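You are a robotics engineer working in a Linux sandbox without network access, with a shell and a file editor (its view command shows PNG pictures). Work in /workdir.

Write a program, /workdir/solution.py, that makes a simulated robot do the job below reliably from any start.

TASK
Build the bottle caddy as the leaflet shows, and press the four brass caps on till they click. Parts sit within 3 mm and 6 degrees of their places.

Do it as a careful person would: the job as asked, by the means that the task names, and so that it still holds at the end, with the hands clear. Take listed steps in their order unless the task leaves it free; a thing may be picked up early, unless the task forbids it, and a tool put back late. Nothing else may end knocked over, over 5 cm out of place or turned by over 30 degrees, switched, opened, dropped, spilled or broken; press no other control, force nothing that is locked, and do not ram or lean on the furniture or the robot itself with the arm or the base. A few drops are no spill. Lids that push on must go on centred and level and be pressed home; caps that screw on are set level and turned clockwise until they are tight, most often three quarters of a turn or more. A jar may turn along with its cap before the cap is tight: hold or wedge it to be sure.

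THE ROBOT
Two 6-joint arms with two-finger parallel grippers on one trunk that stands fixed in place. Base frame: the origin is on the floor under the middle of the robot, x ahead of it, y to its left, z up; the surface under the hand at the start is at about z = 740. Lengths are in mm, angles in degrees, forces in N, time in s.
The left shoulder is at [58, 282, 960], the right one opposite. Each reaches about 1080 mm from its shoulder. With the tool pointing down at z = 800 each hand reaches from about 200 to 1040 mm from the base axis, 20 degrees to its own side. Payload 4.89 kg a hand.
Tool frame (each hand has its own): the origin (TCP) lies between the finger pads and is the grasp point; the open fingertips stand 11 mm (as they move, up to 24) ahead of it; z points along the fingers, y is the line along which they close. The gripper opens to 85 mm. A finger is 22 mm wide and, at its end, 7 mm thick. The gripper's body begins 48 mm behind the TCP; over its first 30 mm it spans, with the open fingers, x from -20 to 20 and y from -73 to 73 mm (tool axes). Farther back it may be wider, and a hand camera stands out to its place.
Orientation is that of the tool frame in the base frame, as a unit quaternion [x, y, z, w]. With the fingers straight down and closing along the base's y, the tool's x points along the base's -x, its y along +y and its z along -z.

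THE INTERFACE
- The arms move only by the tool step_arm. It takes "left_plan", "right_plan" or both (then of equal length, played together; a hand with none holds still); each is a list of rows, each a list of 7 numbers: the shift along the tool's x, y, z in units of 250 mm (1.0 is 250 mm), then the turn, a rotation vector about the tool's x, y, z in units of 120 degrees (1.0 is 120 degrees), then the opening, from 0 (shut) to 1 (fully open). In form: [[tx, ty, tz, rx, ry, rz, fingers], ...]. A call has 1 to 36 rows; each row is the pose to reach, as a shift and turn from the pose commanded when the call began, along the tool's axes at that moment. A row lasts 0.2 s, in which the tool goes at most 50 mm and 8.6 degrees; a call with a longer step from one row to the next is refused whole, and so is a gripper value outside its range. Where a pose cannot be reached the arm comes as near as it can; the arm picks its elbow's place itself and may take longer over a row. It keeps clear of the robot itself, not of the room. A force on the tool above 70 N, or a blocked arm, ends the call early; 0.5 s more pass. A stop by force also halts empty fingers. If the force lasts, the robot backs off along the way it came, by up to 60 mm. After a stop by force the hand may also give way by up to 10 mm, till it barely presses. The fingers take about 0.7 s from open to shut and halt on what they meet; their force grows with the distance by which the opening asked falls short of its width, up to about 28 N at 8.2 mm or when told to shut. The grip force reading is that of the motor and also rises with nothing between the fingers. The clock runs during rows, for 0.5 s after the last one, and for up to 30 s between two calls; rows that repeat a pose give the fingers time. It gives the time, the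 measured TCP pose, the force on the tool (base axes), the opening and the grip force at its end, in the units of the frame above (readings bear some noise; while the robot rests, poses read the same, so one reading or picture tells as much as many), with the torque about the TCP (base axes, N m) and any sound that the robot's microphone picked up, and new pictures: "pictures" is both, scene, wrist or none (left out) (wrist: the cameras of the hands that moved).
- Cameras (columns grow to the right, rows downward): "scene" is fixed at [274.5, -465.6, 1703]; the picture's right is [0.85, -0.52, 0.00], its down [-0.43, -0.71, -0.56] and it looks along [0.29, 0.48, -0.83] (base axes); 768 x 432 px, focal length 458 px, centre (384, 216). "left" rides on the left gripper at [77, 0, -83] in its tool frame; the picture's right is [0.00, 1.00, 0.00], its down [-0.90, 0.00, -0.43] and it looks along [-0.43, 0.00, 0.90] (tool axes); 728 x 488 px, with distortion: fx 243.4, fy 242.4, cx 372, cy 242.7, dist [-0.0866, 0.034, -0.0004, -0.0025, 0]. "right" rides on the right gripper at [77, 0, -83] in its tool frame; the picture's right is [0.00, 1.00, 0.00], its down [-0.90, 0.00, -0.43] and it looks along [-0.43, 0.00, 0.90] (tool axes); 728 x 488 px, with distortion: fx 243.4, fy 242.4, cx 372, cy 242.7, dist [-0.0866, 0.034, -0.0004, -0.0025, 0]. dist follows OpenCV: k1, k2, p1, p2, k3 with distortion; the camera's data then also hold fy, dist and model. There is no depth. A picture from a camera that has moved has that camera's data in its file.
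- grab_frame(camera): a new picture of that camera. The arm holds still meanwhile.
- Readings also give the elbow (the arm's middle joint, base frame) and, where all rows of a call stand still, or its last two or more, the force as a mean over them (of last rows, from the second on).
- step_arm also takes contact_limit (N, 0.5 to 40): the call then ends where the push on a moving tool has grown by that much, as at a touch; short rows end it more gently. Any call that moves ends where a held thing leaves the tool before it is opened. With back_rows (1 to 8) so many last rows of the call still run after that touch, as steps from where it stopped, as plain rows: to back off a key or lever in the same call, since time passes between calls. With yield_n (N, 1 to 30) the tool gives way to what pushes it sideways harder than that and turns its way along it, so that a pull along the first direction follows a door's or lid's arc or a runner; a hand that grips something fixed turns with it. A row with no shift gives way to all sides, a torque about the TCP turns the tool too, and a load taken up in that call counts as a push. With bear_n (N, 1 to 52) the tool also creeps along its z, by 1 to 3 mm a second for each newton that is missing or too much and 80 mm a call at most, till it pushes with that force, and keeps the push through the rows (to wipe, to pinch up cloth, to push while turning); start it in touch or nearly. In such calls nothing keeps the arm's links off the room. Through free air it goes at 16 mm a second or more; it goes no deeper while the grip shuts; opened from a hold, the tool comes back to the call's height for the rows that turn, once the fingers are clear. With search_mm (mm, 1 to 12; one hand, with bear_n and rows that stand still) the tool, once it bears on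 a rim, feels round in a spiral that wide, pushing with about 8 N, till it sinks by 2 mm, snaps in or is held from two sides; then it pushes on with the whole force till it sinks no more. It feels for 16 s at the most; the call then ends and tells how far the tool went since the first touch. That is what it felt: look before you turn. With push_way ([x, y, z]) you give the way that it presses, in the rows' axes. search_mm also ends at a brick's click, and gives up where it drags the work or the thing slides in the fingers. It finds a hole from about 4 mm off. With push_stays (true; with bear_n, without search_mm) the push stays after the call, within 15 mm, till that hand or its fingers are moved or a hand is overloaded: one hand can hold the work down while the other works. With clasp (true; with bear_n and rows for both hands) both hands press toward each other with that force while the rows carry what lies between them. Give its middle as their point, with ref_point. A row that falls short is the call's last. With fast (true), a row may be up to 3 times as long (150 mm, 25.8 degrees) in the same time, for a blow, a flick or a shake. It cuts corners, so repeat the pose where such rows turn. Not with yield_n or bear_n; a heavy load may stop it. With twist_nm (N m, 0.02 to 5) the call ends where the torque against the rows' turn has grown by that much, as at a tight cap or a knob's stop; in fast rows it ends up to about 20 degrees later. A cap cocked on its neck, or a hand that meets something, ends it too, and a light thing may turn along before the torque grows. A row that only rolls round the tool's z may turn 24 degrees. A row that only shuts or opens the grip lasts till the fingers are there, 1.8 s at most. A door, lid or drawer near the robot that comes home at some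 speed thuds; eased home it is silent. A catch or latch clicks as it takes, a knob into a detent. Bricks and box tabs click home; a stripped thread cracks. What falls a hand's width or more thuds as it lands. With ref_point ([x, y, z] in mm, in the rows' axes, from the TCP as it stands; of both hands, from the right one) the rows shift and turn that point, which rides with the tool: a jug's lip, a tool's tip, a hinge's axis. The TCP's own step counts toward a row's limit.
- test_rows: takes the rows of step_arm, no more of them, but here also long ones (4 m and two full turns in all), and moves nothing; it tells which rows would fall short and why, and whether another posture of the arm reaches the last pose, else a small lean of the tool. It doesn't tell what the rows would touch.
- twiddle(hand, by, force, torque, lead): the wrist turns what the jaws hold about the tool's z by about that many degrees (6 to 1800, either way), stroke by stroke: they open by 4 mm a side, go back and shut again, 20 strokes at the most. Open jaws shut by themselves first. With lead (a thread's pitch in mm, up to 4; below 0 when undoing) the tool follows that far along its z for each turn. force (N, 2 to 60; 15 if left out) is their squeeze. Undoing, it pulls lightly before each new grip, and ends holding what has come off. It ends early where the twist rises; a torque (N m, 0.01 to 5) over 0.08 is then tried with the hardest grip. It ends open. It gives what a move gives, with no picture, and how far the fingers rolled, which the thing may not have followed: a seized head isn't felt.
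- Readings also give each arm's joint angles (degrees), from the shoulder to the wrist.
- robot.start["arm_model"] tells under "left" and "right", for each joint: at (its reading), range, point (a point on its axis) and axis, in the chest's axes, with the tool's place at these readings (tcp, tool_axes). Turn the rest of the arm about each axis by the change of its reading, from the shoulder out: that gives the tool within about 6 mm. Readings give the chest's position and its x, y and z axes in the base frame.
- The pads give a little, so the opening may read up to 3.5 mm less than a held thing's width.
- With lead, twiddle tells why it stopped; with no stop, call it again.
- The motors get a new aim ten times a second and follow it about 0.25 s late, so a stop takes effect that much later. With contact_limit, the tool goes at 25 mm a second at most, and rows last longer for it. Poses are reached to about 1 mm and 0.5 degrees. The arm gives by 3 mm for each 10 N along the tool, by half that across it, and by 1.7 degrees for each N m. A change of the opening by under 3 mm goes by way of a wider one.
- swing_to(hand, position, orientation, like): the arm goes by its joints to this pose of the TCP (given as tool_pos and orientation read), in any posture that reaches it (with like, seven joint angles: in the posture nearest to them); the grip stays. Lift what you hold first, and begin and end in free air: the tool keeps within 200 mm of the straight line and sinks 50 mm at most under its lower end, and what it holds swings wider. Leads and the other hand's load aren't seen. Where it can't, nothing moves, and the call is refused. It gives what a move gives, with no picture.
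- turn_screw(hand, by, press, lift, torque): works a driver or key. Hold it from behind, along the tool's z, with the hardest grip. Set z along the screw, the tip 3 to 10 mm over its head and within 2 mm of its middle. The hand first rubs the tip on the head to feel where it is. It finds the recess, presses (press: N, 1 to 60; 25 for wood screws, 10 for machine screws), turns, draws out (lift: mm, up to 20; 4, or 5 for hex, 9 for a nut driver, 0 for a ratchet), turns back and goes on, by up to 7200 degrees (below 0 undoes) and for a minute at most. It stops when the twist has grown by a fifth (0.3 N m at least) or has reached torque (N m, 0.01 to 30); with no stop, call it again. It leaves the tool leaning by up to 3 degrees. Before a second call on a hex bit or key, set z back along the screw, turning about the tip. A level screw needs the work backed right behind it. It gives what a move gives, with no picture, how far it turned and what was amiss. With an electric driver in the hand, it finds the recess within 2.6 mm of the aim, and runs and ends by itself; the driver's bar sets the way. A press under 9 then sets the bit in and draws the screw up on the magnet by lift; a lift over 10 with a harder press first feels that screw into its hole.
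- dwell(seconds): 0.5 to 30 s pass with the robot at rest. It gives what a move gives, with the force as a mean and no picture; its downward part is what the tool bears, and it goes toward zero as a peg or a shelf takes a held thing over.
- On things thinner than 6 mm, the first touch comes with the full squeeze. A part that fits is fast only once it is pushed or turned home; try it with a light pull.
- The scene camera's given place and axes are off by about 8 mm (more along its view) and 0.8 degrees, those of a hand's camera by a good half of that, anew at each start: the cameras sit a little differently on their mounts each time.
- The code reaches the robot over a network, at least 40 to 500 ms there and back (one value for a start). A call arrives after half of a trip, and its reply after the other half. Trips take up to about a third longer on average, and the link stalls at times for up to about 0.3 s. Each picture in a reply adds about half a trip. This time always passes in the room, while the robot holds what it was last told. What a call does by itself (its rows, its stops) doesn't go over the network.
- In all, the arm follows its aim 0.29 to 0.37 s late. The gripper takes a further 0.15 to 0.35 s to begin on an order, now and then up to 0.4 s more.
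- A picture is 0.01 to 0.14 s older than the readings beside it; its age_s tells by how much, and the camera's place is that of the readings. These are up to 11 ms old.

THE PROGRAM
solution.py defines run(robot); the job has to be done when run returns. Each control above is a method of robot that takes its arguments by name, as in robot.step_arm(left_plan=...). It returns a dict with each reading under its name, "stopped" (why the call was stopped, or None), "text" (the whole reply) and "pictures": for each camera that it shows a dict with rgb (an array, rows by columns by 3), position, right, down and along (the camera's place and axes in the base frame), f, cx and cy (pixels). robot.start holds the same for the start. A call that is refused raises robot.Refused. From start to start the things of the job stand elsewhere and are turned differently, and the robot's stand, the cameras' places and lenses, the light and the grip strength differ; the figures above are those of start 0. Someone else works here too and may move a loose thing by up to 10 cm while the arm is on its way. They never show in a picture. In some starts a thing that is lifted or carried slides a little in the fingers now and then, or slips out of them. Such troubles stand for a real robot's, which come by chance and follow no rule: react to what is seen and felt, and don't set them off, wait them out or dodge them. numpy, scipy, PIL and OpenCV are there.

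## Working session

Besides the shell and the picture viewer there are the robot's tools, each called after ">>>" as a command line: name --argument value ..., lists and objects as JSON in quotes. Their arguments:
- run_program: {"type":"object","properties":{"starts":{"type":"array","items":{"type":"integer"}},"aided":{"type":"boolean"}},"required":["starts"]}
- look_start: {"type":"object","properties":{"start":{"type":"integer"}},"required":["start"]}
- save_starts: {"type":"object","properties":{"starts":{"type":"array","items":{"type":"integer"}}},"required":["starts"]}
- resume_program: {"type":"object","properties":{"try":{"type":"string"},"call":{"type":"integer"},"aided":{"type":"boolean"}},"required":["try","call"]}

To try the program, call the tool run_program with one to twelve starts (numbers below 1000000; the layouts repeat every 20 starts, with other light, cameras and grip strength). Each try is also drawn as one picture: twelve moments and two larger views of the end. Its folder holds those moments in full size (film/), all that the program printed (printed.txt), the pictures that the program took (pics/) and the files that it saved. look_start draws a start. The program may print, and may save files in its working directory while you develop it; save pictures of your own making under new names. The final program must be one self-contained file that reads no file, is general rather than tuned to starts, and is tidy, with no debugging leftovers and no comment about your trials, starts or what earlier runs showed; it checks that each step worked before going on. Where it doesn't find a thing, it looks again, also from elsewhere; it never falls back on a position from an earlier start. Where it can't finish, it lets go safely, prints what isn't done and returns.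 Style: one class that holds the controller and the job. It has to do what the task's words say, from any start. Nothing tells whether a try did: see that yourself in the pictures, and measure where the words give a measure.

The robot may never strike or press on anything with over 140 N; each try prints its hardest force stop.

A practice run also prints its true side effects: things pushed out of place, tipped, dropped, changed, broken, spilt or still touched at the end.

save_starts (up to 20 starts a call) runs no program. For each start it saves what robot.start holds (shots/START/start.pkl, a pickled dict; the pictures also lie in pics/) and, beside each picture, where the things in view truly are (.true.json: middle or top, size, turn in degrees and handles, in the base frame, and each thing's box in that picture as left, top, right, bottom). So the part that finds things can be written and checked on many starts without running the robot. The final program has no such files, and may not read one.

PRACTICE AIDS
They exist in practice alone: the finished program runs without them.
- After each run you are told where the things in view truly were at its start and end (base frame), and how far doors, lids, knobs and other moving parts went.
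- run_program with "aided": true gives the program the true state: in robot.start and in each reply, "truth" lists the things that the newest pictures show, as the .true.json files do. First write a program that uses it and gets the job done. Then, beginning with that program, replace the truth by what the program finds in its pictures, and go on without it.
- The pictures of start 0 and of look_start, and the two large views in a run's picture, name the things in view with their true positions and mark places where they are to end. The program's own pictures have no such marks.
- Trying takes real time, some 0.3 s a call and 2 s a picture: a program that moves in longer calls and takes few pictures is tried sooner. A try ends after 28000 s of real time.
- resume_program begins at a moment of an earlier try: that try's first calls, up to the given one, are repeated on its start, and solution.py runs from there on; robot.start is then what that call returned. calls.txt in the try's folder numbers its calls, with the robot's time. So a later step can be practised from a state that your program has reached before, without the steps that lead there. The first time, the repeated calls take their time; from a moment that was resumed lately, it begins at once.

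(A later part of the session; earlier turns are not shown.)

```bash
cd /workdir && cmp solution.py scratch/final_v12.py && echo same && python3 -c "import solution; print('import ok', hasattr(solution,'run'))"; grep -c 'pickle\|STATE\|class Dev' solution.py; grep -n 'open(\|np.load\|imread\|imwrite' solution.py | head; wc -l solution.py
```

```text
same
import ok True
0
2148 solution.py
```

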